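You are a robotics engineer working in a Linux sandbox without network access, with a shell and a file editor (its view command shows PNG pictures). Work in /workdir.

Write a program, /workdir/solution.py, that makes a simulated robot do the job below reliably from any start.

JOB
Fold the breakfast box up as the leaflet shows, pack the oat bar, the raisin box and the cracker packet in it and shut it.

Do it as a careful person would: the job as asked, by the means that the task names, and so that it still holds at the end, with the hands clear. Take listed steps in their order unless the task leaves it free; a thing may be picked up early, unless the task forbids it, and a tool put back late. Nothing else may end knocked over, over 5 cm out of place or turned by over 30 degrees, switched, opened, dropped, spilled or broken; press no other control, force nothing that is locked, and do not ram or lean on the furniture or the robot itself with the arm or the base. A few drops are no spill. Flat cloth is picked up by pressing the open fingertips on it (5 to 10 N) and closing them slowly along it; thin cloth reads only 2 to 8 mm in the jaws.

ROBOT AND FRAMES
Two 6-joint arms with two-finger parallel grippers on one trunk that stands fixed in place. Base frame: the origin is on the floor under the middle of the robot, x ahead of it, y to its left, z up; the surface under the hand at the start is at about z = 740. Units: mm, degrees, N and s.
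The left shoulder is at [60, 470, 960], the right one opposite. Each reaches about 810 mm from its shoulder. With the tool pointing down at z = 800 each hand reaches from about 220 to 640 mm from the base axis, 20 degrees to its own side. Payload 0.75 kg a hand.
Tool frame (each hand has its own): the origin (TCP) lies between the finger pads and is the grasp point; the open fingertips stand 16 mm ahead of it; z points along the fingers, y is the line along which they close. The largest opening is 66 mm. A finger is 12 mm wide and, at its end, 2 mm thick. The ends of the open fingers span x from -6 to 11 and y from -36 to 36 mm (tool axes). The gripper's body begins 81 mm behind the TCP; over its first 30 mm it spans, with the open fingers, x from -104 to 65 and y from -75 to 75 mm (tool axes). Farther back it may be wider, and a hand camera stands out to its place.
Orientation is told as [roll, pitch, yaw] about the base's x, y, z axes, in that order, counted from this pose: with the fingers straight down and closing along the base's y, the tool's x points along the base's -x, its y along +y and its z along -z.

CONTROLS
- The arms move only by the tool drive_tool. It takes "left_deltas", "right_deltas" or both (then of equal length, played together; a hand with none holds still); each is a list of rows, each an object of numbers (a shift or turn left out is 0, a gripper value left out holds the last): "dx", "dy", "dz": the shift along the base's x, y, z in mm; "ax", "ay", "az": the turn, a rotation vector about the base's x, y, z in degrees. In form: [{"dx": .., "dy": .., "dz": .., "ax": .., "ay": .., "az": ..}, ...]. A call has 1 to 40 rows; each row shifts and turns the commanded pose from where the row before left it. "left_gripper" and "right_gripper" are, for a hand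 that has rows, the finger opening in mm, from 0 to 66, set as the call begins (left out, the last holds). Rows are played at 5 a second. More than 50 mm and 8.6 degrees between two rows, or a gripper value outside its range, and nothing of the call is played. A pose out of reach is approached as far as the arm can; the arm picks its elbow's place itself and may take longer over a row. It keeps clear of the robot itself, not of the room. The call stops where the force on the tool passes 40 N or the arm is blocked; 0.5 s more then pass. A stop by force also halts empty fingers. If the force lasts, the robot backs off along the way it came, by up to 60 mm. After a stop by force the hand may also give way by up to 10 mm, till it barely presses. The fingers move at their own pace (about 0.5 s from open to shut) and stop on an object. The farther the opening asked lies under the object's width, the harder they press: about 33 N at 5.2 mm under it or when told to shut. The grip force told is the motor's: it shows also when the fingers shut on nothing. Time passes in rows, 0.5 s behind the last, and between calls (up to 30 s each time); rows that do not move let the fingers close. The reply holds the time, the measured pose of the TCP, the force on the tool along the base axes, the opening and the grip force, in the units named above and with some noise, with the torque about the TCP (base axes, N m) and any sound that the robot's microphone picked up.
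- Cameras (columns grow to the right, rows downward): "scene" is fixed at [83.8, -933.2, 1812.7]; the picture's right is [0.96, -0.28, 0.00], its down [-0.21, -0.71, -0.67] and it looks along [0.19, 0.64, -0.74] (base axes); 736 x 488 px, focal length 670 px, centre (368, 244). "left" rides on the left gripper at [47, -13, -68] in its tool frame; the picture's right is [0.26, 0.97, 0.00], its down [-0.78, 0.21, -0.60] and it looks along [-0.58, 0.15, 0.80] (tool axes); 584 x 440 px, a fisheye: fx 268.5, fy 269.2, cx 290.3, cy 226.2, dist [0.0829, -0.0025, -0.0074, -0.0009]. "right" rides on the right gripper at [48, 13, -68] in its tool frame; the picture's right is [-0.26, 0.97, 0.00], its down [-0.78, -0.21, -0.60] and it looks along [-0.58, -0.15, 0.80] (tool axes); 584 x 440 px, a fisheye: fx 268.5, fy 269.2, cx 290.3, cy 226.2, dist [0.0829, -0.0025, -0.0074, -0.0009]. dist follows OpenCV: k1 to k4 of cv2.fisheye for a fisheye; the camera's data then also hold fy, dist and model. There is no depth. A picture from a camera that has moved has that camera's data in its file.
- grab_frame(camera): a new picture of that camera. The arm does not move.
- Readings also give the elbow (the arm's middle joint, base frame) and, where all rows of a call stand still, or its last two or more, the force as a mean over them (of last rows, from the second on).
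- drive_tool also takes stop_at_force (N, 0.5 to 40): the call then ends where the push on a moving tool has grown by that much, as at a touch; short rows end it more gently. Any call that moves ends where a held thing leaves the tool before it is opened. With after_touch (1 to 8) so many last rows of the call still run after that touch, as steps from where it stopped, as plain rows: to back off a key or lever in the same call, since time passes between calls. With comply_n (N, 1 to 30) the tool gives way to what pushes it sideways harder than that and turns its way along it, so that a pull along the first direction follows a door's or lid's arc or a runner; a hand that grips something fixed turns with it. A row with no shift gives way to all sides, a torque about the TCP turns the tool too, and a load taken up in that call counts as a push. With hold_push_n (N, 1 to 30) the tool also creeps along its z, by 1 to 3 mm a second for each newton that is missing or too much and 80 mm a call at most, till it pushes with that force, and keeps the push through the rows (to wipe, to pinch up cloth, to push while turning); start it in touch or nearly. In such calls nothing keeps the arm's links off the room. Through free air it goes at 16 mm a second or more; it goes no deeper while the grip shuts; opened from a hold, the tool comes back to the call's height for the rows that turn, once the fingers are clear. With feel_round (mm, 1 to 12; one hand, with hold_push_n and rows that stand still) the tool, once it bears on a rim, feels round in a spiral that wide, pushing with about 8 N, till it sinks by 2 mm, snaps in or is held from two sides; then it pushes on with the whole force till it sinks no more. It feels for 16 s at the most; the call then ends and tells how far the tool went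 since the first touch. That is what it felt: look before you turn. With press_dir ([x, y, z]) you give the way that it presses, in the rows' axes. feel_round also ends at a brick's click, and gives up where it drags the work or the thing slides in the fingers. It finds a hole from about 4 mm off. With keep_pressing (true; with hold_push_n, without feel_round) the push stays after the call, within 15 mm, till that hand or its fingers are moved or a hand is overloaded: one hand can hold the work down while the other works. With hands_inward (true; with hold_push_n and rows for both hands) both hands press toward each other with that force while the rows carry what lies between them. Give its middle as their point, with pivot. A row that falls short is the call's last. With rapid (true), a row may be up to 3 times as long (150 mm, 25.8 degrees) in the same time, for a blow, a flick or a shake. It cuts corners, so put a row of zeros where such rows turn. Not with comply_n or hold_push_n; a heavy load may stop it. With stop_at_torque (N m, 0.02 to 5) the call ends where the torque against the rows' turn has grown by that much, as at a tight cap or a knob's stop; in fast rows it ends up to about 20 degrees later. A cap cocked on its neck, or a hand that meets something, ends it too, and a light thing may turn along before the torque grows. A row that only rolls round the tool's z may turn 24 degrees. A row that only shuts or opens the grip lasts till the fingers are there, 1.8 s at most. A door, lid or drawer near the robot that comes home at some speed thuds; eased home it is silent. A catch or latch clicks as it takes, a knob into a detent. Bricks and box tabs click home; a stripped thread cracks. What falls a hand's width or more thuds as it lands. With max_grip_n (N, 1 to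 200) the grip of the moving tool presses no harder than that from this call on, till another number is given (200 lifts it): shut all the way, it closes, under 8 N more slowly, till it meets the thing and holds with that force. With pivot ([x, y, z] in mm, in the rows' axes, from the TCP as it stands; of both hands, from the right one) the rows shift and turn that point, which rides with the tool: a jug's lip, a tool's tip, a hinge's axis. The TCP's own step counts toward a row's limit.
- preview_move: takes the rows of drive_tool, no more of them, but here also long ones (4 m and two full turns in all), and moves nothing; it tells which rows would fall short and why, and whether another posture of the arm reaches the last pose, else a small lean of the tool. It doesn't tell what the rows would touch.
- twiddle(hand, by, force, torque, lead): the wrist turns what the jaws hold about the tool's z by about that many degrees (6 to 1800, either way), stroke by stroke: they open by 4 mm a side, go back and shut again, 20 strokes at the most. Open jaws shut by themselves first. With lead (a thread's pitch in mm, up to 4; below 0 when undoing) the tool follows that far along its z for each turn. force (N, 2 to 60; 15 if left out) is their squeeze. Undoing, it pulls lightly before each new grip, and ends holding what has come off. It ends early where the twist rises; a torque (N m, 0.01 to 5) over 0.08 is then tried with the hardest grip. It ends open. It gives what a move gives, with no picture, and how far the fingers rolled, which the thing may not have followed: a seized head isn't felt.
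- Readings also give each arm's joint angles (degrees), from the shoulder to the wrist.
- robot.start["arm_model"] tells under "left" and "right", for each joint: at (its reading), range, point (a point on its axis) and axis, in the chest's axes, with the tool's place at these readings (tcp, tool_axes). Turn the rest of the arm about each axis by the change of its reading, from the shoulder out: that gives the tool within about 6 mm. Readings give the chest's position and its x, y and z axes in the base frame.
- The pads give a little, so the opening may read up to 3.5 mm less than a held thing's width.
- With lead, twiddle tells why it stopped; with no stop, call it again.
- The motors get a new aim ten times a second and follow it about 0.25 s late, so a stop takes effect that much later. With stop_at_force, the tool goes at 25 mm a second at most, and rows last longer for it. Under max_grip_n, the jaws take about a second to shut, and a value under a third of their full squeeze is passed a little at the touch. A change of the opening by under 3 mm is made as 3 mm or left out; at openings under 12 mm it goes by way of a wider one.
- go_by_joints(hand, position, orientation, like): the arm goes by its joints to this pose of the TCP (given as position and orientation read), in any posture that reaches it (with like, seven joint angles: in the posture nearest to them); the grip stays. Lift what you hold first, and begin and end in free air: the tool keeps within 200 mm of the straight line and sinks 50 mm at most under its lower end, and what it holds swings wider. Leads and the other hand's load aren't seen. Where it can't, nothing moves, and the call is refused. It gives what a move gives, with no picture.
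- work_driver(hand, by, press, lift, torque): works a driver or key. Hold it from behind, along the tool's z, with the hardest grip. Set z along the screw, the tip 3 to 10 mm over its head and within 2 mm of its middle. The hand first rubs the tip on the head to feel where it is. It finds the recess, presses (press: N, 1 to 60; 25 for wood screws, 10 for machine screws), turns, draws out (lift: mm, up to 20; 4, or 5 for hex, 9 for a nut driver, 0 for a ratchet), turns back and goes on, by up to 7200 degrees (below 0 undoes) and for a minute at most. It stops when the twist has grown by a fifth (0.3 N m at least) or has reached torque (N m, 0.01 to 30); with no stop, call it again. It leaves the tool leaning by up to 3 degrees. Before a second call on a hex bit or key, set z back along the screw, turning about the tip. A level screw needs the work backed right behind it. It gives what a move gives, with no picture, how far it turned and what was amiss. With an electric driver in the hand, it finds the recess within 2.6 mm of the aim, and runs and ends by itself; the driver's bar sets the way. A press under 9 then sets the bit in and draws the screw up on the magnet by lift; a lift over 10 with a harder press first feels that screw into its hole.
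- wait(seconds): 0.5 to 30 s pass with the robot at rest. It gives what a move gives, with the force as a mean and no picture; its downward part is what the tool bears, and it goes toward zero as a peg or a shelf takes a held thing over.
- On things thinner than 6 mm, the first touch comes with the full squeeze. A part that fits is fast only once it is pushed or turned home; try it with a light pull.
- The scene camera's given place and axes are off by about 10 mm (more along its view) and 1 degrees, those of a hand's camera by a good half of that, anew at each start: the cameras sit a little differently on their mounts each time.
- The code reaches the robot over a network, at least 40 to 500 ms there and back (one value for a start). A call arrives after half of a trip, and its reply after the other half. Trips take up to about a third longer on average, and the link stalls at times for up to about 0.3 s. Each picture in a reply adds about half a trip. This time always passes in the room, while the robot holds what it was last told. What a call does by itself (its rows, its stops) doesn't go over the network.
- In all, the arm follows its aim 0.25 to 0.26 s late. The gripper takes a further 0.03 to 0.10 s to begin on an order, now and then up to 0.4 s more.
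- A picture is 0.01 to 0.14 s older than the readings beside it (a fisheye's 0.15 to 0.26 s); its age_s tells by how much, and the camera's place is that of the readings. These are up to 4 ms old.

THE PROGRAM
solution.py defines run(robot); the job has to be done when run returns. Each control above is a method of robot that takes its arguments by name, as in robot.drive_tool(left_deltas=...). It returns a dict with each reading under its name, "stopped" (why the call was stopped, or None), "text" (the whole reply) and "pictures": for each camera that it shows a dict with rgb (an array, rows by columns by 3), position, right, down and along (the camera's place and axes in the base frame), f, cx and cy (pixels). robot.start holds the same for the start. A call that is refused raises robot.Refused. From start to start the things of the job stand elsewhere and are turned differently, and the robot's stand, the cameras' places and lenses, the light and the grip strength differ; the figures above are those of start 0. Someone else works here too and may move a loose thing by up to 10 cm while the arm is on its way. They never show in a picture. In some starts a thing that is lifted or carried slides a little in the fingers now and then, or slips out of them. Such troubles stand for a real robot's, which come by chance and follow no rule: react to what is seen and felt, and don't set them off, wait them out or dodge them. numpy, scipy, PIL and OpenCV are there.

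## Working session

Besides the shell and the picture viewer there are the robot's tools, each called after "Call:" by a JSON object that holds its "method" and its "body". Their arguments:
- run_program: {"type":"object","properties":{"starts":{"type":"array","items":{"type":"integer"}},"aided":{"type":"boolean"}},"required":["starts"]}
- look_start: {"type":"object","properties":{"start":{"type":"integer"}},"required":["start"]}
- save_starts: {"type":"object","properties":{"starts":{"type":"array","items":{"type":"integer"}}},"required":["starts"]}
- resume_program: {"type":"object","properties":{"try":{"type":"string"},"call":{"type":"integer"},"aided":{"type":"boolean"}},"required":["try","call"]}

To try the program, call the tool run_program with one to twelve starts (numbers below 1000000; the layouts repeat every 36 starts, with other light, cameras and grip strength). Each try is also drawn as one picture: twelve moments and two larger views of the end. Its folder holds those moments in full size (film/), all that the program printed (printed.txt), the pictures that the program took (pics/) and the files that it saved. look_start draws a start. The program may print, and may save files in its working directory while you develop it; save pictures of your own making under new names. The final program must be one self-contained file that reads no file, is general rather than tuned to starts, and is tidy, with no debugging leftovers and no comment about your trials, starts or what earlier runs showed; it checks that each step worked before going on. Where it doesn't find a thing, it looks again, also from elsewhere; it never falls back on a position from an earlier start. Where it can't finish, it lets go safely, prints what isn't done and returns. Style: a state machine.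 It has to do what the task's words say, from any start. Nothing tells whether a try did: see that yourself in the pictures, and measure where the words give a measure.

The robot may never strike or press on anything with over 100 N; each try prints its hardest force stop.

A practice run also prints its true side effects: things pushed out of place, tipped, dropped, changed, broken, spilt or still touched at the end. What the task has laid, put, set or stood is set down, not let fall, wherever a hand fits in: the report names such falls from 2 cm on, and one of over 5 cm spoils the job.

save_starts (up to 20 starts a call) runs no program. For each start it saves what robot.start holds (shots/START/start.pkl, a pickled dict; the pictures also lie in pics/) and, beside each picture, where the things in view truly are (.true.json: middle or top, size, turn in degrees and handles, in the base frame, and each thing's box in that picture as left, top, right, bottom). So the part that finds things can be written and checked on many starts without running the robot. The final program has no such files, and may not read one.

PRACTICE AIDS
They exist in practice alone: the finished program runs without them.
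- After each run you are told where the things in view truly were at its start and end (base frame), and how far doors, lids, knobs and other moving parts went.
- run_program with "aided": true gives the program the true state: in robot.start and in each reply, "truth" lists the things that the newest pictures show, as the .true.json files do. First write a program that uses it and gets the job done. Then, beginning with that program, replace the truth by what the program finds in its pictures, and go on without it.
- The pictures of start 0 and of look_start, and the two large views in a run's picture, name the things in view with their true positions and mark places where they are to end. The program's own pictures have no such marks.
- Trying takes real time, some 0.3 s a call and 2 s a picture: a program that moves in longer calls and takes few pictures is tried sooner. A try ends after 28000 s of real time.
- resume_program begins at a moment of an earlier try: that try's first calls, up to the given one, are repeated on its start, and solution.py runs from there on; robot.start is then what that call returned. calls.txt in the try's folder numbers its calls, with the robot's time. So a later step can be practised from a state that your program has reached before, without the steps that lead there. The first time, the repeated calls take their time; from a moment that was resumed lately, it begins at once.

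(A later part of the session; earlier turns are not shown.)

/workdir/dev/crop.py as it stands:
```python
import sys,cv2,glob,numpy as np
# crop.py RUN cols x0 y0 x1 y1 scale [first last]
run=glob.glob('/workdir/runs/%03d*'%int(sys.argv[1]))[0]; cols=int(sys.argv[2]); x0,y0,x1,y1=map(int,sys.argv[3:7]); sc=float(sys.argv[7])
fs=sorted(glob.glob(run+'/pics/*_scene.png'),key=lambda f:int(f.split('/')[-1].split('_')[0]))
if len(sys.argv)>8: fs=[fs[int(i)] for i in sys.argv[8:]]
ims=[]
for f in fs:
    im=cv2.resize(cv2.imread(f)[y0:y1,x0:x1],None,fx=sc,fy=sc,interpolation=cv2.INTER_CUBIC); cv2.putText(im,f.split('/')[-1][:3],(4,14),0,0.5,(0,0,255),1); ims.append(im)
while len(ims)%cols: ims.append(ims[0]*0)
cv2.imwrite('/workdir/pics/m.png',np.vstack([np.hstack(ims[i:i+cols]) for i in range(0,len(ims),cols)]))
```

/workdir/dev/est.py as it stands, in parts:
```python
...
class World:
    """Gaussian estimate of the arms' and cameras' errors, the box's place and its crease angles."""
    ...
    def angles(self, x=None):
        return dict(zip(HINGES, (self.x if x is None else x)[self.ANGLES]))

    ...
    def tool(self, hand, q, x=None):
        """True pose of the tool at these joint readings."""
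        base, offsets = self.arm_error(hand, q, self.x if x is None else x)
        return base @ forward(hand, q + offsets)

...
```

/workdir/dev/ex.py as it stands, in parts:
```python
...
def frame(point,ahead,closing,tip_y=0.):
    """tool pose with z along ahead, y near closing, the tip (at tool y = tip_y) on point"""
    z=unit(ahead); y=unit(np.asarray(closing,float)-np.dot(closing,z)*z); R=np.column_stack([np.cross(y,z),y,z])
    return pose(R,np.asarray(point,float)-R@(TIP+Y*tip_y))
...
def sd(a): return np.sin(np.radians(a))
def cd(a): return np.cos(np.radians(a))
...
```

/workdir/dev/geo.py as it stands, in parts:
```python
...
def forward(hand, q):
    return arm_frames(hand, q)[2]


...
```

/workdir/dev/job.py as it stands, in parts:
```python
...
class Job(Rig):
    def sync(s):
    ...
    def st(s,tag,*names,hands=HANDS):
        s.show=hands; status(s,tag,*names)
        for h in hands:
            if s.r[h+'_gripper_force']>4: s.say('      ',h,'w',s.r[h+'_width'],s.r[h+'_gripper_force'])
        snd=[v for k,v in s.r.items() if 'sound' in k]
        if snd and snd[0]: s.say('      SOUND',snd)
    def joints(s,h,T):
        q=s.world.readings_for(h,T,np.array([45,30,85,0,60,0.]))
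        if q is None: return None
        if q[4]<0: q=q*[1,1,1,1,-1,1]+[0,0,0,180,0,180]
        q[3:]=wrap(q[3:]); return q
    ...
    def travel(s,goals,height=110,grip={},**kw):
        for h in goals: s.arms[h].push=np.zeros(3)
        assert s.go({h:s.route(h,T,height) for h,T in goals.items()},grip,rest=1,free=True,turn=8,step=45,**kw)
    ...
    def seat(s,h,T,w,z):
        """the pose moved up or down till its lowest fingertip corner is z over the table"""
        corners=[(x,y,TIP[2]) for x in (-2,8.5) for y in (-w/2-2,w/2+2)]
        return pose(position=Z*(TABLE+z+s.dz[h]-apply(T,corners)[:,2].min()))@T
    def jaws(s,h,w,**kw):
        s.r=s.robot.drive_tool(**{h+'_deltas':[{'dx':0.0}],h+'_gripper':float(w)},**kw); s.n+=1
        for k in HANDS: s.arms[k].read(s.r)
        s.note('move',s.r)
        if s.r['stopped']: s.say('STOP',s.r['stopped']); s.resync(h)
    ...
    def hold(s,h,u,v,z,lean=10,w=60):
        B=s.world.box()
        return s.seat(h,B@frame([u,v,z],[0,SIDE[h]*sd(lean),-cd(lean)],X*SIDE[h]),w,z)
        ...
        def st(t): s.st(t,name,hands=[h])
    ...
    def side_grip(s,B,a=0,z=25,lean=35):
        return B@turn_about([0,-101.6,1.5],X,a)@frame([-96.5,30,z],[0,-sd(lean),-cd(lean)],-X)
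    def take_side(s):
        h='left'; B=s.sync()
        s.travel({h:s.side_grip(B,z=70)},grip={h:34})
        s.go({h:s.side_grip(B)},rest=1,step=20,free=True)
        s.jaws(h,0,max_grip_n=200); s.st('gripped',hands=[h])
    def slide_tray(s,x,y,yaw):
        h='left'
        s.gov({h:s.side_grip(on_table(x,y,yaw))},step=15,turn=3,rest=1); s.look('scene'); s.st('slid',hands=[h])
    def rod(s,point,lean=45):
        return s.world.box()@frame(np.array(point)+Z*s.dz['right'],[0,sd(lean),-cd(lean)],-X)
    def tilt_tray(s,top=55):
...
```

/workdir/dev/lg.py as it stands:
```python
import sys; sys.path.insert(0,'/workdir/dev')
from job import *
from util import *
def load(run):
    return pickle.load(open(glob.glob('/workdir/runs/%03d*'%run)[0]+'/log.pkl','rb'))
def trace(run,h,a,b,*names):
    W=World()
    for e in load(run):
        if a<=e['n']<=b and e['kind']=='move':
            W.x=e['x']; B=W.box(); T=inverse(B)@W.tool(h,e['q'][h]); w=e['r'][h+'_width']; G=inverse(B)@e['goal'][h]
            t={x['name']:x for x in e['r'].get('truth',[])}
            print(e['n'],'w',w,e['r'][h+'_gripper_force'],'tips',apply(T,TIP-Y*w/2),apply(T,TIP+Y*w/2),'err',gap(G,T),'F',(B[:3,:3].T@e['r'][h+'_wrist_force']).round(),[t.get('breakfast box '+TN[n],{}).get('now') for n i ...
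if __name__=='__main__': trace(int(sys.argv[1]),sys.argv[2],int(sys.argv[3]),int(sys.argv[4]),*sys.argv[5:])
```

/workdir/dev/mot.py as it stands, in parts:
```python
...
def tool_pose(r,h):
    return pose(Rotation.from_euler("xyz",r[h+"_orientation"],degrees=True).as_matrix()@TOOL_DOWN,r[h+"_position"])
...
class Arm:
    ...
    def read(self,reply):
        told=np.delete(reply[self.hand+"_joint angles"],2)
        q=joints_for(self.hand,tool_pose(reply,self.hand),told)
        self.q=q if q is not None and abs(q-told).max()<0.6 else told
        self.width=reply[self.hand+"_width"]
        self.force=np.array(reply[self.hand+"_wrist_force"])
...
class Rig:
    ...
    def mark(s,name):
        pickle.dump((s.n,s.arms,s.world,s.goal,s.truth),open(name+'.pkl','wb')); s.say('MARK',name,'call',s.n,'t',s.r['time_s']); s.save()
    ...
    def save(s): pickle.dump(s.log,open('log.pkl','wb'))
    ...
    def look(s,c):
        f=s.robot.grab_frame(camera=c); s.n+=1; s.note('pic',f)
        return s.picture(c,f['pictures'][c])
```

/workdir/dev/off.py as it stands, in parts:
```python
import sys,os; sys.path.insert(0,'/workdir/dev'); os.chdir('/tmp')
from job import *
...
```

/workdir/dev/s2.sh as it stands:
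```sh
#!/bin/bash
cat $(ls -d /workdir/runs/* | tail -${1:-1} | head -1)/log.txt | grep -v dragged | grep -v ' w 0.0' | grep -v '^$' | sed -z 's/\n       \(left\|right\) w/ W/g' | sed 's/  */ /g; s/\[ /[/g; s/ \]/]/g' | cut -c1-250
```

View /workdir/pics/m.png

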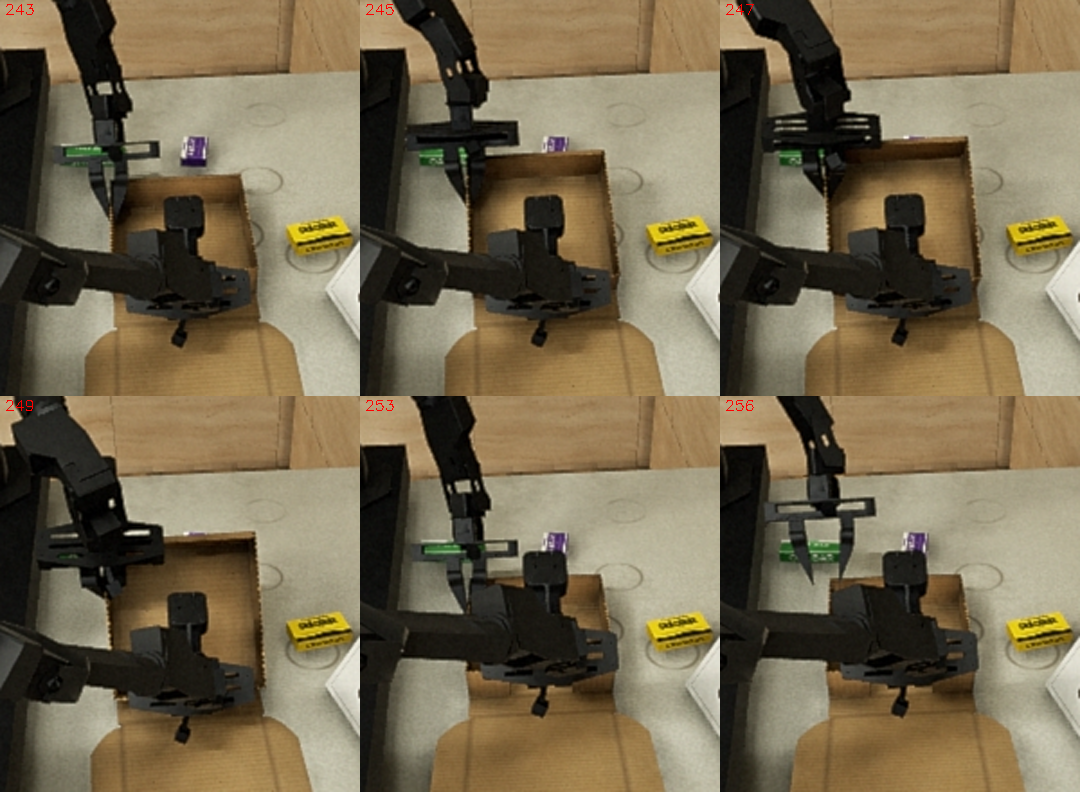

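```bash
cd /workdir; cat >> dev/job.py <<'E'
    def raise_back(s,top=90):
        h,o='right','left'; B=s.sync(); N=('back','lid','tuck','bear+'); a=s.world.angles(); b0=a['back']+a['lid']
        def P(b,r=266,off=4): return s.rod([0,-101.6-r*cd(b)-off*sd(b),r*sd(b)-off*cd(b)],np.interp(b,[40,90],[50,40]))
        s.travel({h:P(b0-6,310),o:s.hold(o,0,0,60,20,40)},height=140,grip={h:0,o:40})
        s.go({h:P(b0-5,270),o:s.hold(o,0,0,12,20,40)},rest=1,step=15,free=True)
        s.go({o:s.hold(o,0,0,3,20,40)},push={o:-12*Z},step=6)
        for part in np.array_split(np.linspace(b0,top,16),2):
            s.go({h:[P(b) for b in part]}); s.look('scene'); s.st('up',*N)
        s.go({h:[P(b) for b in np.linspace(top,30,10)]+[P(20),P(20,320)]}); s.go({o:s.hold(o,0,0,70,20,40)},push={o:0*Z}); s.look('scene'); s.st('free',*N)
    def lid_hold(s,u,z,v=-235,w=20):
        return s.seat('left',s.world.box()@frame([u,v,z],[0,-sd(25),-cd(25)],X),w,z)
    def wing(s,k,top=168):
        h,o='right','left'; B=s.sync(); name='wing'+'+-'[k<0]; N=('back','lid','tuck',name)
        def P(a,r=29,v=-308,z=None):
            return s.rod([k*(91.7+r*cd(a)+9*sd(a)),v,max(1.5+r*sd(a)-(8 if a<90 else 3)*cd(a),5) if z is None else z],48)
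        s.travel({o:s.lid_hold(k*50,120)},height=150,grip={o:20})
        s.go({o:s.lid_hold(k*50,22)},rest=1,step=20,free=True); s.look('scene'); s.st('low',*N)
        s.travel({h:P(0,33,-355,20)},height=100,grip={h:0})
        s.go({h:[P(0,33,-340,7),P(0,33,z=7)]},rest=1,step=12,free=True); s.look('scene'); s.st('under',*N)
        s.go({o:s.lid_hold(k*50,3)},push={o:-18*Z},step=6); s.look('scene'); s.st('flat',*N)
        for lo,hi in ((25,60),(70,110),(120,145),(150,top)):
            s.go({h:[P(a) for a in np.linspace(lo,hi,int((hi-lo)/10)+2)]},push={h:(4+max(0,hi-130)/5)*B[:3,:3]@[-k*sd(hi),0,cd(hi)]},step=10); s.st('arc%d'%hi,*N,hands=[h])
        s.look('scene')
        s.go({h:[P(a,36) for a in np.linspace(top-10,80,6)]+[P(70,70)]},push={h:0*Z},step=20)
        s.go({h:P(70,70,-400)})
        s.go({o:s.lid_hold(k*50,100)},push={o:0*Z}); s.look('scene'); s.st('free',*N)
E
cat > solution.py <<'E'
import sys; sys.path.insert(0,'/workdir/dev')
from job import *
def run(robot):
    s=g=Job(robot,'/workdir/runs/056_start10/tilted.pkl'); g.dz={'left':1.3,'right':1.3}
    try:
        s.go(dict(s.goal)); s.look('scene')
        s.raise_back(); s.mark('raised')
        s.wing(-1); s.mark('wing')
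    except (Unreachable,AssertionError) as e: g.say('FAIL',repr(e))
    g.save()
E
```

```text
(no output)
```

Call:
{"method": "resume_program", "body": {"try": "runs/056_start10", "call": 208, "aided": true}}

```text
start 10: the program ran to its end; ended at 428 s after 29 calls; force stops 0; side effects: none; picture: runs/057_start10/film.png
truly, at the start (base frame, mm): breakfast box middle [335.0, -22.0, 741.0], turned 175.0 degrees; oat bar middle [253.0, 392.0, 750.0], turned -6.0 degrees; breakfast box inside top [335.0, -24.0, 743.0], turned 175.0 degrees; raisin box middle [420.0, 389.0, 749.0], turned 81.0 degrees; cracker packet middle [583.0, 158.0, 750.0], turned 11.0 degrees; breakfast box right side middle [215.0, -12.0, 741.0], turned to 0.0 degrees (shut 90.0, open 0.0); breakfast box back wall middle [324.0, -148.0, 741.0], turned to -0.0 degrees (shut 90.0, open 0.0); breakfast box front wall middle [346.0, 103.0, 741.0], turned to -0.0 degrees (shut 90.0, open 0.0); breakfast box right back ear middle [204.0, -136.0, 741.0], turned to 0.0 degrees (shut 90.0, open 0.0); breakfast box right front ear middle [226.0, 115.0, 741.0], turned to -0.0 degrees (shut 90.0, open 0.0); breakfast box wall top middle [348.0, 130.0, 741.0], turned to -0.0 degrees (shut 90.0, open 0.0); breakfast box left side middle [455.0, -33.0, 741.0], turned to 0.0 degrees (shut 90.0, open 0.0); breakfast box inner wall middle [351.0, 157.0, 741.0], turned to 0.0 degrees (shut 90.0, open 0.0); breakfast box left back ear middle [444.0, -158.0, 741.0], turned to 0.0 degrees (shut 90.0, open 0.0); breakfast box left front ear middle [466.0, 94.0, 741.0], turned to -0.0 degrees (shut 90.0, open 0.0); breakfast box lid middle [313.0, -268.0, 741.0], turned to 0.0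 degrees (shut 90.0, open 0.0)
truly, at the end (base frame, mm): breakfast box middle [377.0, 158.0, 741.0], turned 179.0 degrees; oat bar middle [253.0, 392.0, 750.0], turned -6.0 degrees; breakfast box inside top [377.0, 157.0, 743.0], turned 179.0 degrees; raisin box middle [420.0, 389.0, 749.0], turned 81.0 degrees; cracker packet middle [583.0, 158.0, 750.0], turned 11.0 degrees; breakfast box lid middle [371.0, -78.0, 794.0], turned to -1.3 degrees (shut 90.0, open 0.0); breakfast box right lid wing middle [260.0, -78.0, 796.0], turned to 0.6 degrees (shut 90.0, open 0.0); breakfast box lid flap middle [369.0, -186.0, 836.0], turned to 0.9 degrees (shut 90.0, open 0.0); breakfast box back wall middle [374.0, 34.0, 751.0], turned to 22.2 degrees (shut 90.0, open 0.0); breakfast box right back ear middle [305.0, 61.0, 766.0], turned to 88.2 degrees (shut 90.0, open 0.0); breakfast box left lid wing middle [482.0, -84.0, 796.0], turned to 0.5 degrees (shut 90.0, open 0.0); breakfast box left back ear middle [445.0, 58.0, 766.0], turned to 88.2 degrees (shut 90.0, open 0.0); breakfast box right side middle [280.0, 161.0, 766.0], turned to 89.1 degrees (shut 90.0, open 0.0); breakfast box left side middle [474.0, 156.0, 766.0], turned to 88.5 degrees (shut 90.0, open 0.0); breakfast box wall top middle [380.0, 257.0, 790.0], turned to 76.2 degrees (shut 90.0, open 0.0); breakfast box inner wall middle [380.0, 253.0, 768.0], turned to 102.7 degrees (shut 90.0, open 0.0)
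truly, parts that move: breakfast box right side turns from 90 (shut) to 0 (open) degrees: 0 at the start, 0 to 90.3 on the way, 89.1 at the end; breakfast box back wall turns from 90 (shut) to 0 (open) degrees: -0 at the start, -0.3 to 81.4 on the way, 22.2 at the end; breakfast box front wall turns from 90 (shut) to 0 (open) degrees: -0 at the start, -0 to 89.8 on the way, 89.6 at the end; breakfast box right back ear turns from 90 (shut) to 0 (open) degrees: 0 at the start, 0 to 88.9 on the way, 88.2 at the end; breakfast box right front ear turns from 90 (shut) to 0 (open) degrees: -0 at the start, -0 to -0 on the way, -0 at the end; breakfast box wall top turns from 90 (shut) to 0 (open) degrees: -0 at the start, -0 to 79.7 on the way, 76.2 at the end; breakfast box left side turns from 90 (shut) to 0 (open) degrees: 0 at the start, 0 to 90 on the way, 88.5 at the end; breakfast box inner wall turns from 90 (shut) to 0 (open) degrees: 0 at the start, 0 to 107.6 on the way, 102.7 at the end
```

```bash
cd /workdir; bash dev/s2.sh; python3 dev/crop.py 57 3 230 80 480 380 1.4 -8 -7 -6 -5 -4 -3 -2 -1
```

```text
up 215 box 378,154,-2 back 43.0 lid 8.3 tuck 0.9 bear+ 85.7 l tip [-3.1 1.8 5.9] err [-3. 1.8 -0.2] F [-2 4 21] r tip [0.2 -281.7 196.5] err [0.1 -1.4 -1.9] F [1 -1 -6]
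up 217 box 378,154,-2 back 81.4 lid 11.5 tuck 1.2 bear+ 88.8 l tip [-3. 1.7 5.9] err [-2.9 1.7 -0.2] F [-2 4 21] r tip [-1.1 -107.5 265.6] err [-1. -2. -1.7] F [-8 -11 -3]
free 220 box 377,155,-1 back 25.1 lid -1.6 tuck 0.9 bear+ 88.7 l tip [-1. 0.4 74.] err [-1.1 0.4 0.9] F [0 0 -5] r tip [-0. -402. 107.9] err [0. 1.6 0.9] F [6 2 -6]
MARK raised call 220 t 400.6
low 223 box 378,154,-1 tilt9 back 20.2 lid -2.0 tuck 0.9 wing- 0.6 l tip [-48.7 -235.7 28.5] err [1.3 -0.7 3.] F [2 -2 3] r tip [-6.8 -403.5 108.6] err [-0.8 1. 1.6] F [5 1 -5]
under 226 box 378,154,-1 tilt9 back 20.2 lid -2.0 tuck 0.9 wing- 0.6 l tip [-49.4 -235.4 27.3] err [0.6 -0.4 1.8] F [1 -1 2] r tip [-125.6 -354.8 43.6] err [-0.9 -46.8 35.3] F [0 0 4]
flat 228 box 378,149,-1 tilt20 back 19.8 lid 0.1 tuck 0.9 wing- 0.6 l tip [-52.5 -230.2 5.1] err [-2.3 4.4 -1.3] F [-10 17 28] r tip [-125.7 -354.8 43.5] err [-1. -46.8 35.2] F [0 -1 4]
arc60 229 box 378,149,-1 tilt20 back 19.8 lid 0.1 tuck 0.9 wing- 0.6 r tip [-125.9 -354.8 43.4] err [-11.9 -46.8 19.5] F [0 -1 3]
arc110 230 box 378,149,-1 tilt20 back 19.8 lid 0.1 tuck 0.9 wing- 0.6 r tip [-110.7 -361.2 37.3] err [-20.1 -52.8 6.4] F [-4 -3 4]
arc145 231 box 378,148,-1 tilt20 back 19.8 lid 0.1 tuck 0.9 wing- 0.6 r tip [-95.4 -363.5 25.8] err [-21.8 -55. 4.2] F [-4 -1 2]
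arc168 232 box 378,148,-1 tilt20 back 19.8 lid 0.1 tuck 0.9 wing- 0.6 r tip [-92. -366.6 10.1] err [-26.2 -58. -1.2] F [-5 -1 4]
free 237 box 377,158,-1 back 22.2 lid -1.3 tuck 0.9 wing- 0.6 l tip [-50. -235.3 101.5] err [0. -0.4 -2.] F [1 -2 -5] r tip [-148.2 -452. 76.] err [-23.6 -51.7 10.4] F [4 2 -7]
MARK wing call 237 t 427.7
```

View /workdir/pics/m.png

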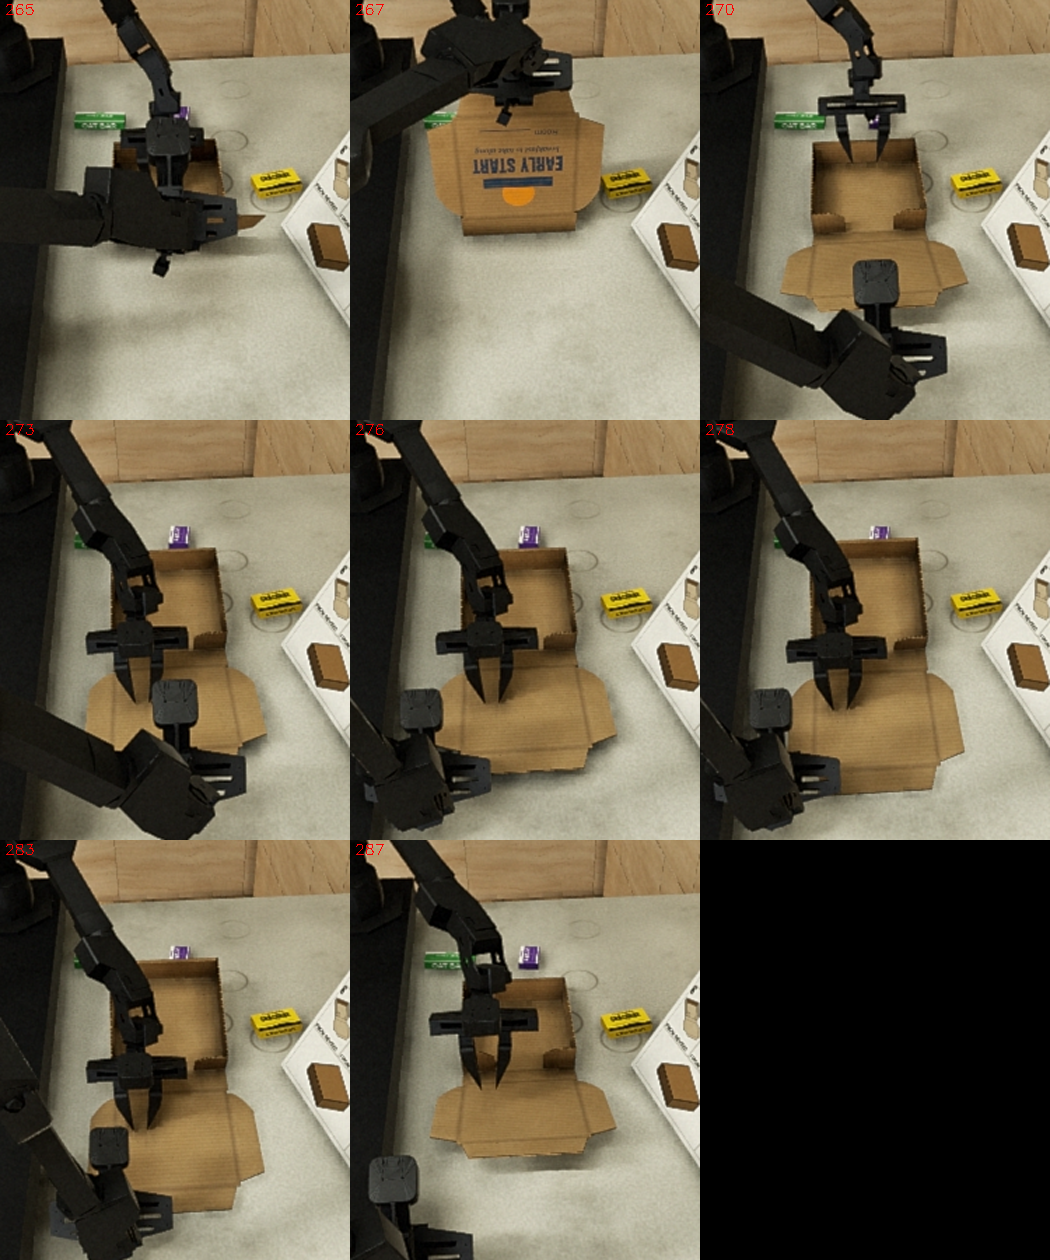

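```bash
cd /workdir; cat >> dev/job.py <<'E'
    def preview(s,tag,paths):
        n=max(map(len,paths.values())); args={}
        for h,p in paths.items():
            a=tool_pose(s.r,h); rows=[]
            for T in list(p)+[p[-1]]*(n-len(p)):
                b=forward(h,s.joints(h,T)); rows.append(dict(zip(KEYS,map(float,gap(a,b))))); a=b
            args[h+'_deltas']=rows
        r=s.robot.preview_move(**args); s.say(tag,r['text'][:420].replace('\n',' | '))
E
cat > solution.py <<'E'
import sys; sys.path.insert(0,'/workdir/dev')
from job import *
def run(robot):
    s=g=Job(robot,'/workdir/runs/057_start10/raised.pkl'); g.dz={'left':1.3,'right':1.3}
    s.go(dict(s.goal)); s.look('scene'); B=s.sync()
    def L(u,v,z,lean,c): return B@frame([u,v,z],[0,-sd(lean),-cd(lean)],c)
    def R(k,a,v=-308,r=29,lean=48,c=-1): return B@frame([k*(91.7+r*cd(a)+9*sd(a)),v,max(5,r*sd(a))],[0,sd(lean),-cd(lean)],c*X)
    for k in (-1,1):
        rp=[R(k,0,-400),R(k,0,-340),R(k,0),R(k,60),R(k,110),R(k,168)]
        s.preview('alone k%d'%k,{'right':rp})
        for tag,u,v,lean,c in (('X235',50,-235,25,X),('X200',50,-200,30,X),('X200u0',0,-200,30,X),('X215u0',0,-215,25,X),('Y235',50,-235,25,k*Y),('Y235f',50,-235,25,-k*Y),('Y215u0',0,-215,25,k*Y),('-X215',0,-215,15,-X)):
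            try: s.preview('%s k%d'%(tag,k),{'left':[L(k*u,v,100,lean,c),L(k*u,v,3,lean,c)],'right':rp})
            except Exception as e: s.say(tag,repr(e))
    g.save()
E
```

```text
(no output)
```

Call:
{"method": "resume_program", "body": {"try": "runs/057_start10", "call": 220, "aided": true}}

```text
start 10: the program ran to its end; ended at 408 s after 20 calls; force stops 0; side effects: none; picture: runs/058_start10/film.png
truly, at the start (base frame, mm): breakfast box middle [335.0, -22.0, 741.0], turned 175.0 degrees; oat bar middle [253.0, 392.0, 750.0], turned -6.0 degrees; breakfast box inside top [335.0, -24.0, 743.0], turned 175.0 degrees; raisin box middle [420.0, 389.0, 749.0], turned 81.0 degrees; cracker packet middle [583.0, 158.0, 750.0], turned 11.0 degrees; breakfast box right side middle [215.0, -12.0, 741.0], turned to 0.0 degrees (shut 90.0, open 0.0); breakfast box back wall middle [324.0, -148.0, 741.0], turned to -0.0 degrees (shut 90.0, open 0.0); breakfast box front wall middle [346.0, 103.0, 741.0], turned to -0.0 degrees (shut 90.0, open 0.0); breakfast box right back ear middle [204.0, -136.0, 741.0], turned to 0.0 degrees (shut 90.0, open 0.0); breakfast box right front ear middle [226.0, 115.0, 741.0], turned to -0.0 degrees (shut 90.0, open 0.0); breakfast box wall top middle [348.0, 130.0, 741.0], turned to -0.0 degrees (shut 90.0, open 0.0); breakfast box left side middle [455.0, -33.0, 741.0], turned to 0.0 degrees (shut 90.0, open 0.0); breakfast box inner wall middle [351.0, 157.0, 741.0], turned to 0.0 degrees (shut 90.0, open 0.0); breakfast box left back ear middle [444.0, -158.0, 741.0], turned to 0.0 degrees (shut 90.0, open 0.0); breakfast box left front ear middle [466.0, 94.0, 741.0], turned to -0.0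 degrees (shut 90.0, open 0.0); breakfast box lid middle [313.0, -268.0, 741.0], turned to 0.0 degrees (shut 90.0, open 0.0)
truly, at the end (base frame, mm): breakfast box middle [377.0, 155.0, 741.0], turned 179.0 degrees; oat bar middle [253.0, 392.0, 750.0], turned -6.0 degrees; breakfast box inside top [377.0, 153.0, 743.0], turned 179.0 degrees; raisin box middle [420.0, 389.0, 749.0], turned 81.0 degrees; cracker packet middle [583.0, 158.0, 750.0], turned 11.0 degrees; breakfast box lid flap middle [371.0, -185.0, 847.0], turned to 0.9 degrees (shut 90.0, open 0.0); breakfast box wall top middle [379.0, 254.0, 790.0], turned to 75.7 degrees (shut 90.0, open 0.0); breakfast box inner wall middle [379.0, 250.0, 768.0], turned to 103.2 degrees (shut 90.0, open 0.0); breakfast box front wall middle [379.0, 257.0, 766.0], turned to 89.6 degrees (shut 90.0, open 0.0); breakfast box right side middle [281.0, 157.0, 766.0], turned to 89.1 degrees (shut 90.0, open 0.0); breakfast box left side middle [475.0, 153.0, 766.0], turned to 88.5 degrees (shut 90.0, open 0.0); breakfast box right front ear middle [312.0, 255.0, 766.0], turned to 89.6 degrees (shut 90.0, open 0.0); breakfast box right back ear middle [306.0, 58.0, 766.0], turned to 88.7 degrees (shut 90.0, open 0.0); breakfast box left back ear middle [446.0, 55.0, 766.0], turned to 88.7 degrees (shut 90.0, open 0.0); breakfast box back wall middle [375.0, 32.0, 752.0], turned to 25.1 degrees (shut 90.0, open 0.0); breakfast box lid middle [373.0, -79.0, 800.0], turned to -1.6 degrees (shut 90.0, open 0.0)
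truly, parts that move: breakfast box right side turns from 90 (shut) to 0 (open) degrees: 0 at the start, 0 to 89.2 on the way, 89.1 at the end; breakfast box back wall turns from 90 (shut) to 0 (open) degrees: -0 at the start, -0 to 81.4 on the way, 25.1 at the end; breakfast box front wall turns from 90 (shut) to 0 (open) degrees: -0 at the start, -0 to 89.6 on the way, 89.6 at the end; breakfast box right back ear turns from 90 (shut) to 0 (open) degrees: 0 at the start, 0 to 88.9 on the way, 88.7 at the end; breakfast box right front ear turns from 90 (shut) to 0 (open) degrees: -0 at the start, -0 to 89.6 on the way, 89.6 at the end; breakfast box wall top turns from 90 (shut) to 0 (open) degrees: -0 at the start, -0 to 75.7 on the way, 75.7 at the end; breakfast box left side turns from 90 (shut) to 0 (open) degrees: 0 at the start, 0 to 88.5 on the way, 88.5 at the end; breakfast box inner wall turns from 90 (shut) to 0 (open) degrees: 0 at the start, 0 to 103.9 on the way, 103.2 at the end
```

```bash
cd /workdir; cat runs/058*/log.txt
```

```text
alone k-1 every row is in reach
X235 k-1 right hand would fall short: row 2, 3 (row 2: the arm would meet the robot's body; short by 12.0 mm and 0.0 degrees; another posture of the arm reaches the last pose)
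X200 k-1 right hand would fall short: row 2, 3 (row 2: the arm would meet the robot's body; short by 12.0 mm and 0.0 degrees; another posture of the arm reaches the last pose)
X200u0 k-1 right hand would fall short: row 2, 3 (row 2: the arm would meet the robot's body; short by 12.0 mm and 0.0 degrees; another posture of the arm reaches the last pose)
X215u0 k-1 right hand would fall short: row 2, 3 (row 2: the arm would meet the robot's body; short by 12.0 mm and 0.0 degrees; another posture of the arm reaches the last pose)
Y235 k-1 left hand would fall short: row 1, 2, 3, 4, 5, 6 (row 1: joint 6 at its end (1 is at the shoulder); short by 110.0 mm and 42.0 degrees; another posture of the arm reaches the last pose) | right hand would fall short: row 2, 3 (row 2: the arm would meet the robot's body; short by 42.0 mm and 0.0 degrees; another posture of the arm reaches the last pose)
Y235f k-1 right hand would fall short: row 2, 3 (row 2: the arm would meet the robot's body; short by 42.0 mm and 0.0 degrees; another posture of the arm reaches the last pose)
Y215u0 k-1 left hand would fall short: row 1, 2, 3, 4, 5, 6 (row 1: joint 6 at its end (1 is at the shoulder); short by 94.0 mm and 40.0 degrees; another posture of the arm reaches the last pose) | right hand would fall short: row 2, 3 (row 2: the arm would meet the robot's body; short by 42.0 mm and 0.0 degrees; another posture of the arm reaches the last pose)
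-X215 k-1 every row is in reach
alone k1 every row is in reach
X235 k1 left hand would fall short: row 1, 2, 3, 4, 5, 6 (row 1: joint 2 at its end (1 is at the shoulder); short by 11.0 mm and 7.0 degrees; no clear posture reaches the last pose from here; it does with the tool turned by [-11.0, -10.0, 4.0] degrees about the base axes)
X200 k1 every row is in reach
X200u0 k1 every row is in reach
X215u0 k1 every row is in reach
Y235 k1 left hand would fall short: row 2, 3, 4, 5, 6 (row 2: joint 2 at its end (1 is at the shoulder); short by 24.0 mm and 0.0 degrees; no clear posture reaches the last pose from here; it does with the tool turned by [-11.0, -9.0, 5.0] degrees about the base axes)
Y235f k1 left hand would fall short: row 1, 2, 3, 4, 5, 6 (row 1: joint 6 at its end (1 is at the shoulder); short by 106.0 mm and 40.0 degrees; no clear posture reaches the last pose from here; it does with the tool turned by [-11.0, -10.0, 4.0] degrees about the base axes)
Y215u0 k1 every row is in reach
-X215 k1 every row is in reach
```

```bash
cd /workdir/dev; python3 -c "
from lg import *
for e in load(57):
    if 220<=e['n']<=233 and e['kind']=='move':
        W=World(); W.x=e['x']
        print(e['n'],e['q']['right'],gap(e['goal']['right'],W.tool('right',e['q']['right'])),gap(e['cmd']['right'],forward('right',e['q']['right'])),e['q']['left'], e['r']['stopped'])
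"; sed -n 1,12p ../runs/057*/calls.txt | cut -c1-200; tail -15 ../runs/057*/calls.txt | cut -c1-250
```

```text
221 [  11.6   15.1  129.7   73.6   51.9 -132. ] [-0.6  1.   1.5  0.3 -0.1  0.2] [ -2.9   0.8 -47.3   0.4   1.8   1. ] [ 59.1  42.8  62.6  14.6  58.1 -37.2] None
222 [  11.5   15.1  129.7   73.5   52.  -132. ] [-0.7  1.   1.6  0.3 -0.1  0.3] [ -3.    0.8 -47.2   0.4   1.8   1.1] [ 59.1  51.3  66.3  17.5  46.3 -41.4] None
224 [  32.3   19.7  148.1  112.6   42.9 -162.5] [-0.9  0.2 22.4 -0.  -0.1  0.1] [ -4.4  -1.7 -18.2   0.1   1.1   1. ] [ 59.1  51.3  66.5  17.7  46.2 -41.5] None
225 [  32.3   19.7  148.1  112.8   42.9 -162.6] [ -1.7 -46.8  35.3  -0.   -0.1  -0. ] [ -5.5 -49.1   0.1  -0.    1.2   1.2] [ 59.2  51.3  66.4  17.6  46.3 -41.4] None
227 [  32.3   19.7  148.1  112.8   42.9 -162.5] [ -1.8 -46.8  35.2  -0.   -0.   -0.1] [ -5.6 -49.1   0.    0.    1.3   1.2] [ 59.   53.4  66.6  18.3  45.7 -42.6] None
229 [  32.4   19.7  148.2  112.9   42.9 -162.6] [-12.7 -46.6  19.5  -0.   -0.   -0.1] [-24.9 -66.1 -22.1  -1.7   3.4   2.1] [ 59.   53.5  66.6  18.3  45.7 -42.6] None
230 [  29.3   21.1  145.   105.3   41.7 -156.5] [-21.  -52.5   6.4  -1.6   1.8  -0.1] [-28.1 -66.2 -22.5  -1.6   3.8   2. ] [ 59.   53.4  66.7  18.4  45.5 -42.6] None
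231 [  27.1   24.5  141.7  102.3   42.1 -155.9] [-22.7 -54.7   4.2  -2.    2.1   0.2] [-28.2 -66.9 -22.6  -1.7   3.9   2.2] [ 59.   53.5  66.6  18.4  45.5 -42.6] None
232 [  26.3   28.   140.3  102.8   42.2 -158.2] [-27.2 -57.5  -1.2  -2.7   2.4   0.6] [-28.2 -67.1 -23.   -1.6   3.9   2. ] [ 59.   53.5  66.6  18.4  45.5 -42.6] None
1 3.9 s drive_tool
2 5.1 s drive_tool
3 6.5 s drive_tool
4 7.7 s drive_tool
5 9.1 s drive_tool
6 10.3 s drive_tool
7 11.7 s drive_tool
8 12.9 s drive_tool
9 17.7 s drive_tool
10 19.1 s drive_tool
11 20.7 s drive_tool
12 22.3 s drive_tool
223 410.1 s grab_frame
224 412.5 s drive_tool
225 413.4 s drive_tool
226 413.7 s grab_frame
227 415.6 s drive_tool
228 415.8 s grab_frame
229 417.0 s drive_tool
230 419.0 s drive_tool
231 420.6 s drive_tool
232 421.9 s drive_tool
233 422.2 s grab_frame
234 424.7 s drive_tool
235 426.1 s drive_tool
236 427.7 s drive_tool
237 427.9 s grab_frame
```

```bash
cd /workdir; python3 - <<'E'
import re
p='dev/job.py'; t=open(p).read()
t=t.replace("""    def rod(s,point,lean=45):
        return s.world.box()@frame(np.array(point)+Z*s.dz['right'],[0,sd(lean),-cd(lean)],-X)""","""    def rod(s,point,lean=45,yaw=0):
        R=rot(Z,yaw)
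        return s.world.box()@frame(np.array(point)+Z*s.dz['right'],R@[0,sd(lean),-cd(lean)],-R@X)""")
t=t.replace("def lid_hold(s,u,z,v=-235,w=20):","def lid_hold(s,u,z,v=-215,w=20):").replace("frame([u,v,z],[0,-sd(25),-cd(25)],X),w,z)","frame([u,v,z],[0,-sd(28),-cd(28)],X),w,z)")
t=t.replace("5) if z is None else z],48)","5) if z is None else z],48,-k*np.interp(a,[0,70],[12,0]))").replace("lid_hold(k*50,22)","lid_hold(k*50,14)").replace("lid_hold(k*50","lid_hold(k*25")
open(p,'w').write(t)
E
cat > solution.py <<'E'
import sys; sys.path.insert(0,'/workdir/dev')
from job import *
def run(robot):
    s=g=Job(robot,'/workdir/runs/057_start10/raised.pkl'); g.dz={'left':1.3,'right':1.3}
    try:
        s.go(dict(s.goal)); s.look('scene')
        s.take_side(); s.slide_tray(388,175,0); s.jaws('left',34); s.go({'left':s.side_grip(s.sync(),z=90)}); s.mark('slid')
        s.wing(-1); s.mark('wing1')
        s.wing(1); s.mark('wing2')
    except (Unreachable,AssertionError) as e: g.say('FAIL',repr(e))
    g.save()
E
```

```text
(no output)
```

Call:
{"method": "resume_program", "body": {"try": "runs/057_start10", "call": 220, "aided": true}}

```text
start 10: the program ran to its end; ended at 466 s after 43 calls; force stops 0; side effects: none; picture: runs/059_start10/film.png
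truly, at the start (base frame, mm): breakfast box middle [335.0, -22.0, 741.0], turned 175.0 degrees; oat bar middle [253.0, 392.0, 750.0], turned -6.0 degrees; breakfast box inside top [335.0, -24.0, 743.0], turned 175.0 degrees; raisin box middle [420.0, 389.0, 749.0], turned 81.0 degrees; cracker packet middle [583.0, 158.0, 750.0], turned 11.0 degrees; breakfast box right side middle [215.0, -12.0, 741.0], turned to 0.0 degrees (shut 90.0, open 0.0); breakfast box back wall middle [324.0, -148.0, 741.0], turned to -0.0 degrees (shut 90.0, open 0.0); breakfast box front wall middle [346.0, 103.0, 741.0], turned to -0.0 degrees (shut 90.0, open 0.0); breakfast box right back ear middle [204.0, -136.0, 741.0], turned to 0.0 degrees (shut 90.0, open 0.0); breakfast box right front ear middle [226.0, 115.0, 741.0], turned to -0.0 degrees (shut 90.0, open 0.0); breakfast box wall top middle [348.0, 130.0, 741.0], turned to -0.0 degrees (shut 90.0, open 0.0); breakfast box left side middle [455.0, -33.0, 741.0], turned to 0.0 degrees (shut 90.0, open 0.0); breakfast box inner wall middle [351.0, 157.0, 741.0], turned to 0.0 degrees (shut 90.0, open 0.0); breakfast box left back ear middle [444.0, -158.0, 741.0], turned to 0.0 degrees (shut 90.0, open 0.0); breakfast box left front ear middle [466.0, 94.0, 741.0], turned to -0.0 degrees (shut 90.0, open 0.0); breakfast box lid middle [313.0, -268.0, 741.0], turned to 0.0 degrees (shut 90.0, open 0.0)
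truly, at the end (base frame, mm): breakfast box middle [378.0, 204.0, 741.0], turned 179.0 degrees; oat bar middle [253.0, 392.0, 750.0], turned -6.0 degrees; breakfast box inside top [378.0, 202.0, 743.0], turned 179.0 degrees; raisin box middle [420.0, 389.0, 749.0], turned 81.0 degrees; cracker packet middle [583.0, 158.0, 750.0], turned 11.0 degrees; breakfast box lid middle [374.0, -34.0, 791.0], turned to -1.3 degrees (shut 90.0, open 0.0); breakfast box left lid wing middle [484.0, -39.0, 792.0], turned to 0.5 degrees (shut 90.0, open 0.0); breakfast box lid flap middle [372.0, -143.0, 830.0], turned to 0.9 degrees (shut 90.0, open 0.0); breakfast box back wall middle [376.0, 80.0, 750.0], turned to 20.8 degrees (shut 90.0, open 0.0); breakfast box left back ear middle [446.0, 104.0, 766.0], turned to 88.1 degrees (shut 90.0, open 0.0); breakfast box right lid wing middle [263.0, -35.0, 792.0], turned to 1.2 degrees (shut 90.0, open 0.0); breakfast box right back ear middle [306.0, 106.0, 766.0], turned to 88.1 degrees (shut 90.0, open 0.0); leaflet middle [717.0, -127.0, 873.0], turned -76.0 degrees; breakfast box left side middle [475.0, 202.0, 766.0], turned to 88.5 degrees (shut 90.0, open 0.0); breakfast box right side middle [281.0, 206.0, 766.0], turned to 89.2 degrees (shut 90.0, open 0.0); breakfast box wall top middle [380.0, 302.0, 790.0], turned to 76.4 degrees (shut 90.0, open 0.0)
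truly, parts that move: breakfast box right side turns from 90 (shut) to 0 (open) degrees: 0 at the start, 0 to 89.4 on the way, 89.2 at the end; breakfast box back wall turns from 90 (shut) to 0 (open) degrees: -0 at the start, -0 to 25.1 on the way, 20.8 at the end; breakfast box front wall turns from 90 (shut) to 0 (open) degrees: -0 at the start, -0 to 89.6 on the way, 89.6 at the end; breakfast box right back ear turns from 90 (shut) to 0 (open) degrees: 0 at the start, 0 to 88.7 on the way, 88.1 at the end; breakfast box right front ear turns from 90 (shut) to 0 (open) degrees: -0 at the start, -0 to -0 on the way, -0 at the end; breakfast box wall top turns from 90 (shut) to 0 (open) degrees: -0 at the start, -0 to 76.4 on the way, 76.4 at the end; breakfast box left side turns from 90 (shut) to 0 (open) degrees: 0 at the start, 0 to 88.5 on the way, 88.5 at the end; breakfast box inner wall turns from 90 (shut) to 0 (open) degrees: 0 at the start, 0 to 103.2 on the way, 102.5 at the end
```

```bash
cd /workdir; bash dev/s2.sh; python3 dev/crop.py 59 4 230 80 480 380 1.1 -9 -8 -7 -6 -4 -3 -2 -1
```

```text
gripped 225 box 373,156,0 l tip [-98.5 32.5 22.4] err [-1.9 2.4 -2.5] F [-1 1 2] W 2.1 20.8
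slid 227 box 383,171,-1 l tip [-88.1 47.6 23.2] err [-1.6 -0.9 -1.7] F [4 -3 -8] W 1.9 20.8
MARK slid call 229 t 412.5
low 232 box 383,169,-1 tilt12 back 20.2 lid -2.0 tuck 0.9 wing- 0.6 l tip [-24.1 -215.7 20.2] err [0.9 -0.8 2.5] F [2 -1 4] r tip [-12.8 -419.6 109.] err [-1.1 1.1 2.] F [2 1 -4]
under 235 box 399,176,-4 tilt12 back 18.9 lid -0.8 tuck 0.9 wing- 0.8 l tip [-23.7 -214.4 18.9] err [1.3 0.6 1.2] F [-1 2 3] r tip [-126.7 -309.2 6.1] err [-1.9 -1.1 -2.1] F [-5 -5 4]
flat 237 box 400,176,-4 tilt19 back 19.2 lid 0.1 tuck 0.9 wing- 15.6 l tip [-24.4 -211.5 5.9] err [0.6 3.4 -0.8] F [1 1 23] r tip [-127. -309.1 5.3] err [-2.2 -1. -2.9] F [-5 -5 4]
arc60 238 box 400,176,-4 tilt19 back 19.2 lid 0.1 tuck 0.9 wing- 1.1 r tip [-107.8 -305.6 27.1] err [5.9 2.2 3.1] F [4 3 -7]
arc110 239 box 400,176,-4 tilt19 back 19.2 lid 0.1 tuck 0.9 wing- 1.1 r tip [-87.2 -308.3 30.1] err [3. -0.3 -0.9] F [-5 -4 4]
arc145 240 box 400,176,-4 tilt19 back 19.2 lid 0.1 tuck 0.9 wing- 1.1 r tip [-71.8 -310.6 17.2] err [1.2 -2.4 -4.6] F [-5 -2 3]
arc168 241 box 400,176,-4 tilt19 back 19.2 lid 0.1 tuck 0.9 wing- 1.1 r tip [-65.1 -309.9 7.8] err [0. -1.8 -3.9] F [-3 -2 12]
free 246 box 397,187,-4 back 21.4 lid -1.3 tuck 0.9 wing- 1.1 l tip [-23.7 -214.1 100.6] err [1.3 0.9 -3.2] F [1 0 -5] r tip [-125.4 -397.5 66.6] err [-1.4 2.4 0.7] F [4 3 -6]
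MARK wing1 call 246 t 440.8
low 249 box 397,185,-4 tilt11 back 19.6 lid -2.0 tuck 0.9 wing+ 0.5 l tip [25.5 -215.6 19.9] err [0.5 -0.6 2.1] F [-1 1 3] r tip [-117.8 -420.7 66.8] err [-2. 2.1 0.9] F [3 3 -6]
under 252 box 383,194,-1 tilt12 back 18.3 lid -0.9 tuck 0.9 wing+ 0.8 l tip [25.1 -215.2 18.1] err [0.2 -0.2 0.4] F [-1 2 3] r tip [128. -311.9 6.8] err [3.1 -3.9 -1.5] F [-6 -5 4]
flat 254 box 381,194,-1 tilt18 back 18.1 lid 0.0 tuck 0.9 wing+ 0.2 l tip [23.8 -212.1 5.8] err [-1.1 2.8 -0.9] F [-9 10 26] r tip [124.8 -308.7 5.1] err [0. -0.6 -3.2] F [-5 -3 2]
arc60 255 box 381,194,-1 tilt18 back 18.1 lid 0.1 tuck 0.9 wing+ 0.5 r tip [108.4 -302.8 23.9] err [-5.3 5.1 -0.] F [-1 0 -5]
arc110 256 box 381,194,-1 tilt18 back 18.1 lid 0.1 tuck 0.9 wing+ 0.5 r tip [84.8 -305.6 26.2] err [-5.2 2.4 -4.9] F [10 3 -7]
arc145 257 box 381,194,-1 tilt18 back 18.1 lid 0.1 tuck 0.9 wing+ 0.5 r tip [64. -308.5 13.2] err [-8.8 -0.3 -8.6] F [7 3 -5]
arc168 258 box 381,194,-1 tilt18 back 18.1 lid 0.1 tuck 0.9 wing+ 0.5 r tip [60.8 -307.2 7.4] err [-4.3 0.9 -4.3] F [3 1 11]
free 263 box 378,204,-1 back 20.8 lid -1.3 tuck 0.9 wing+ 0.5 l tip [25.6 -214.2 100.4] err [0.6 0.7 -3.3] F [1 -1 -5] r tip [124.7 -398.3 65.8] err [0.6 1.7 0.] F [7 2 -5]
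MARK wing2 call 263 t 465.4
```

View /workdir/pics/m.png

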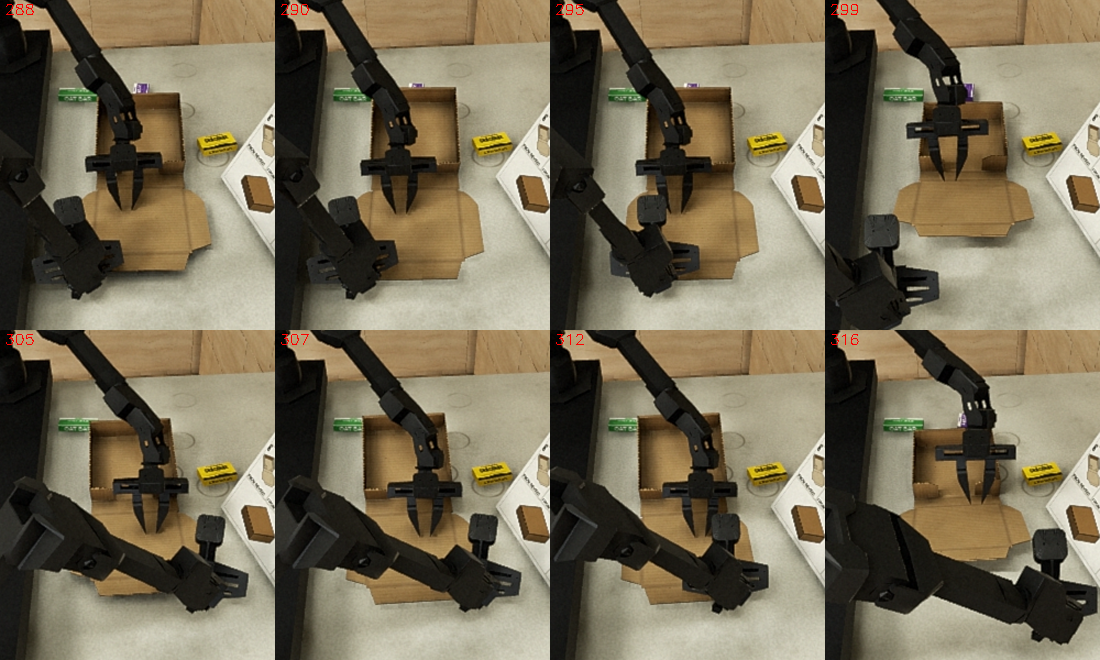

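```bash
cd /workdir; sed -i 's/lid_hold(k\*25,14)/lid_hold(k*25,27)/; s/def P(a,r=29,v=-308,z=None)/def P(a,r=29,v=-305,z=None)/' dev/job.py
cat > solution.py <<'E'
import sys; sys.path.insert(0,'/workdir/dev')
from job import *
def run(robot):
    s=g=Job(robot,'/workdir/runs/059_start10/slid.pkl'); g.dz={'left':1.3,'right':1.3}
    try:
        s.go(dict(s.goal)); s.look('scene')
        s.wing(-1); s.mark('wing1')
        s.wing(1); s.mark('wing2')
    except (Unreachable,AssertionError) as e: g.say('FAIL',repr(e))
    g.save()
E
```

```text
(no output)
```

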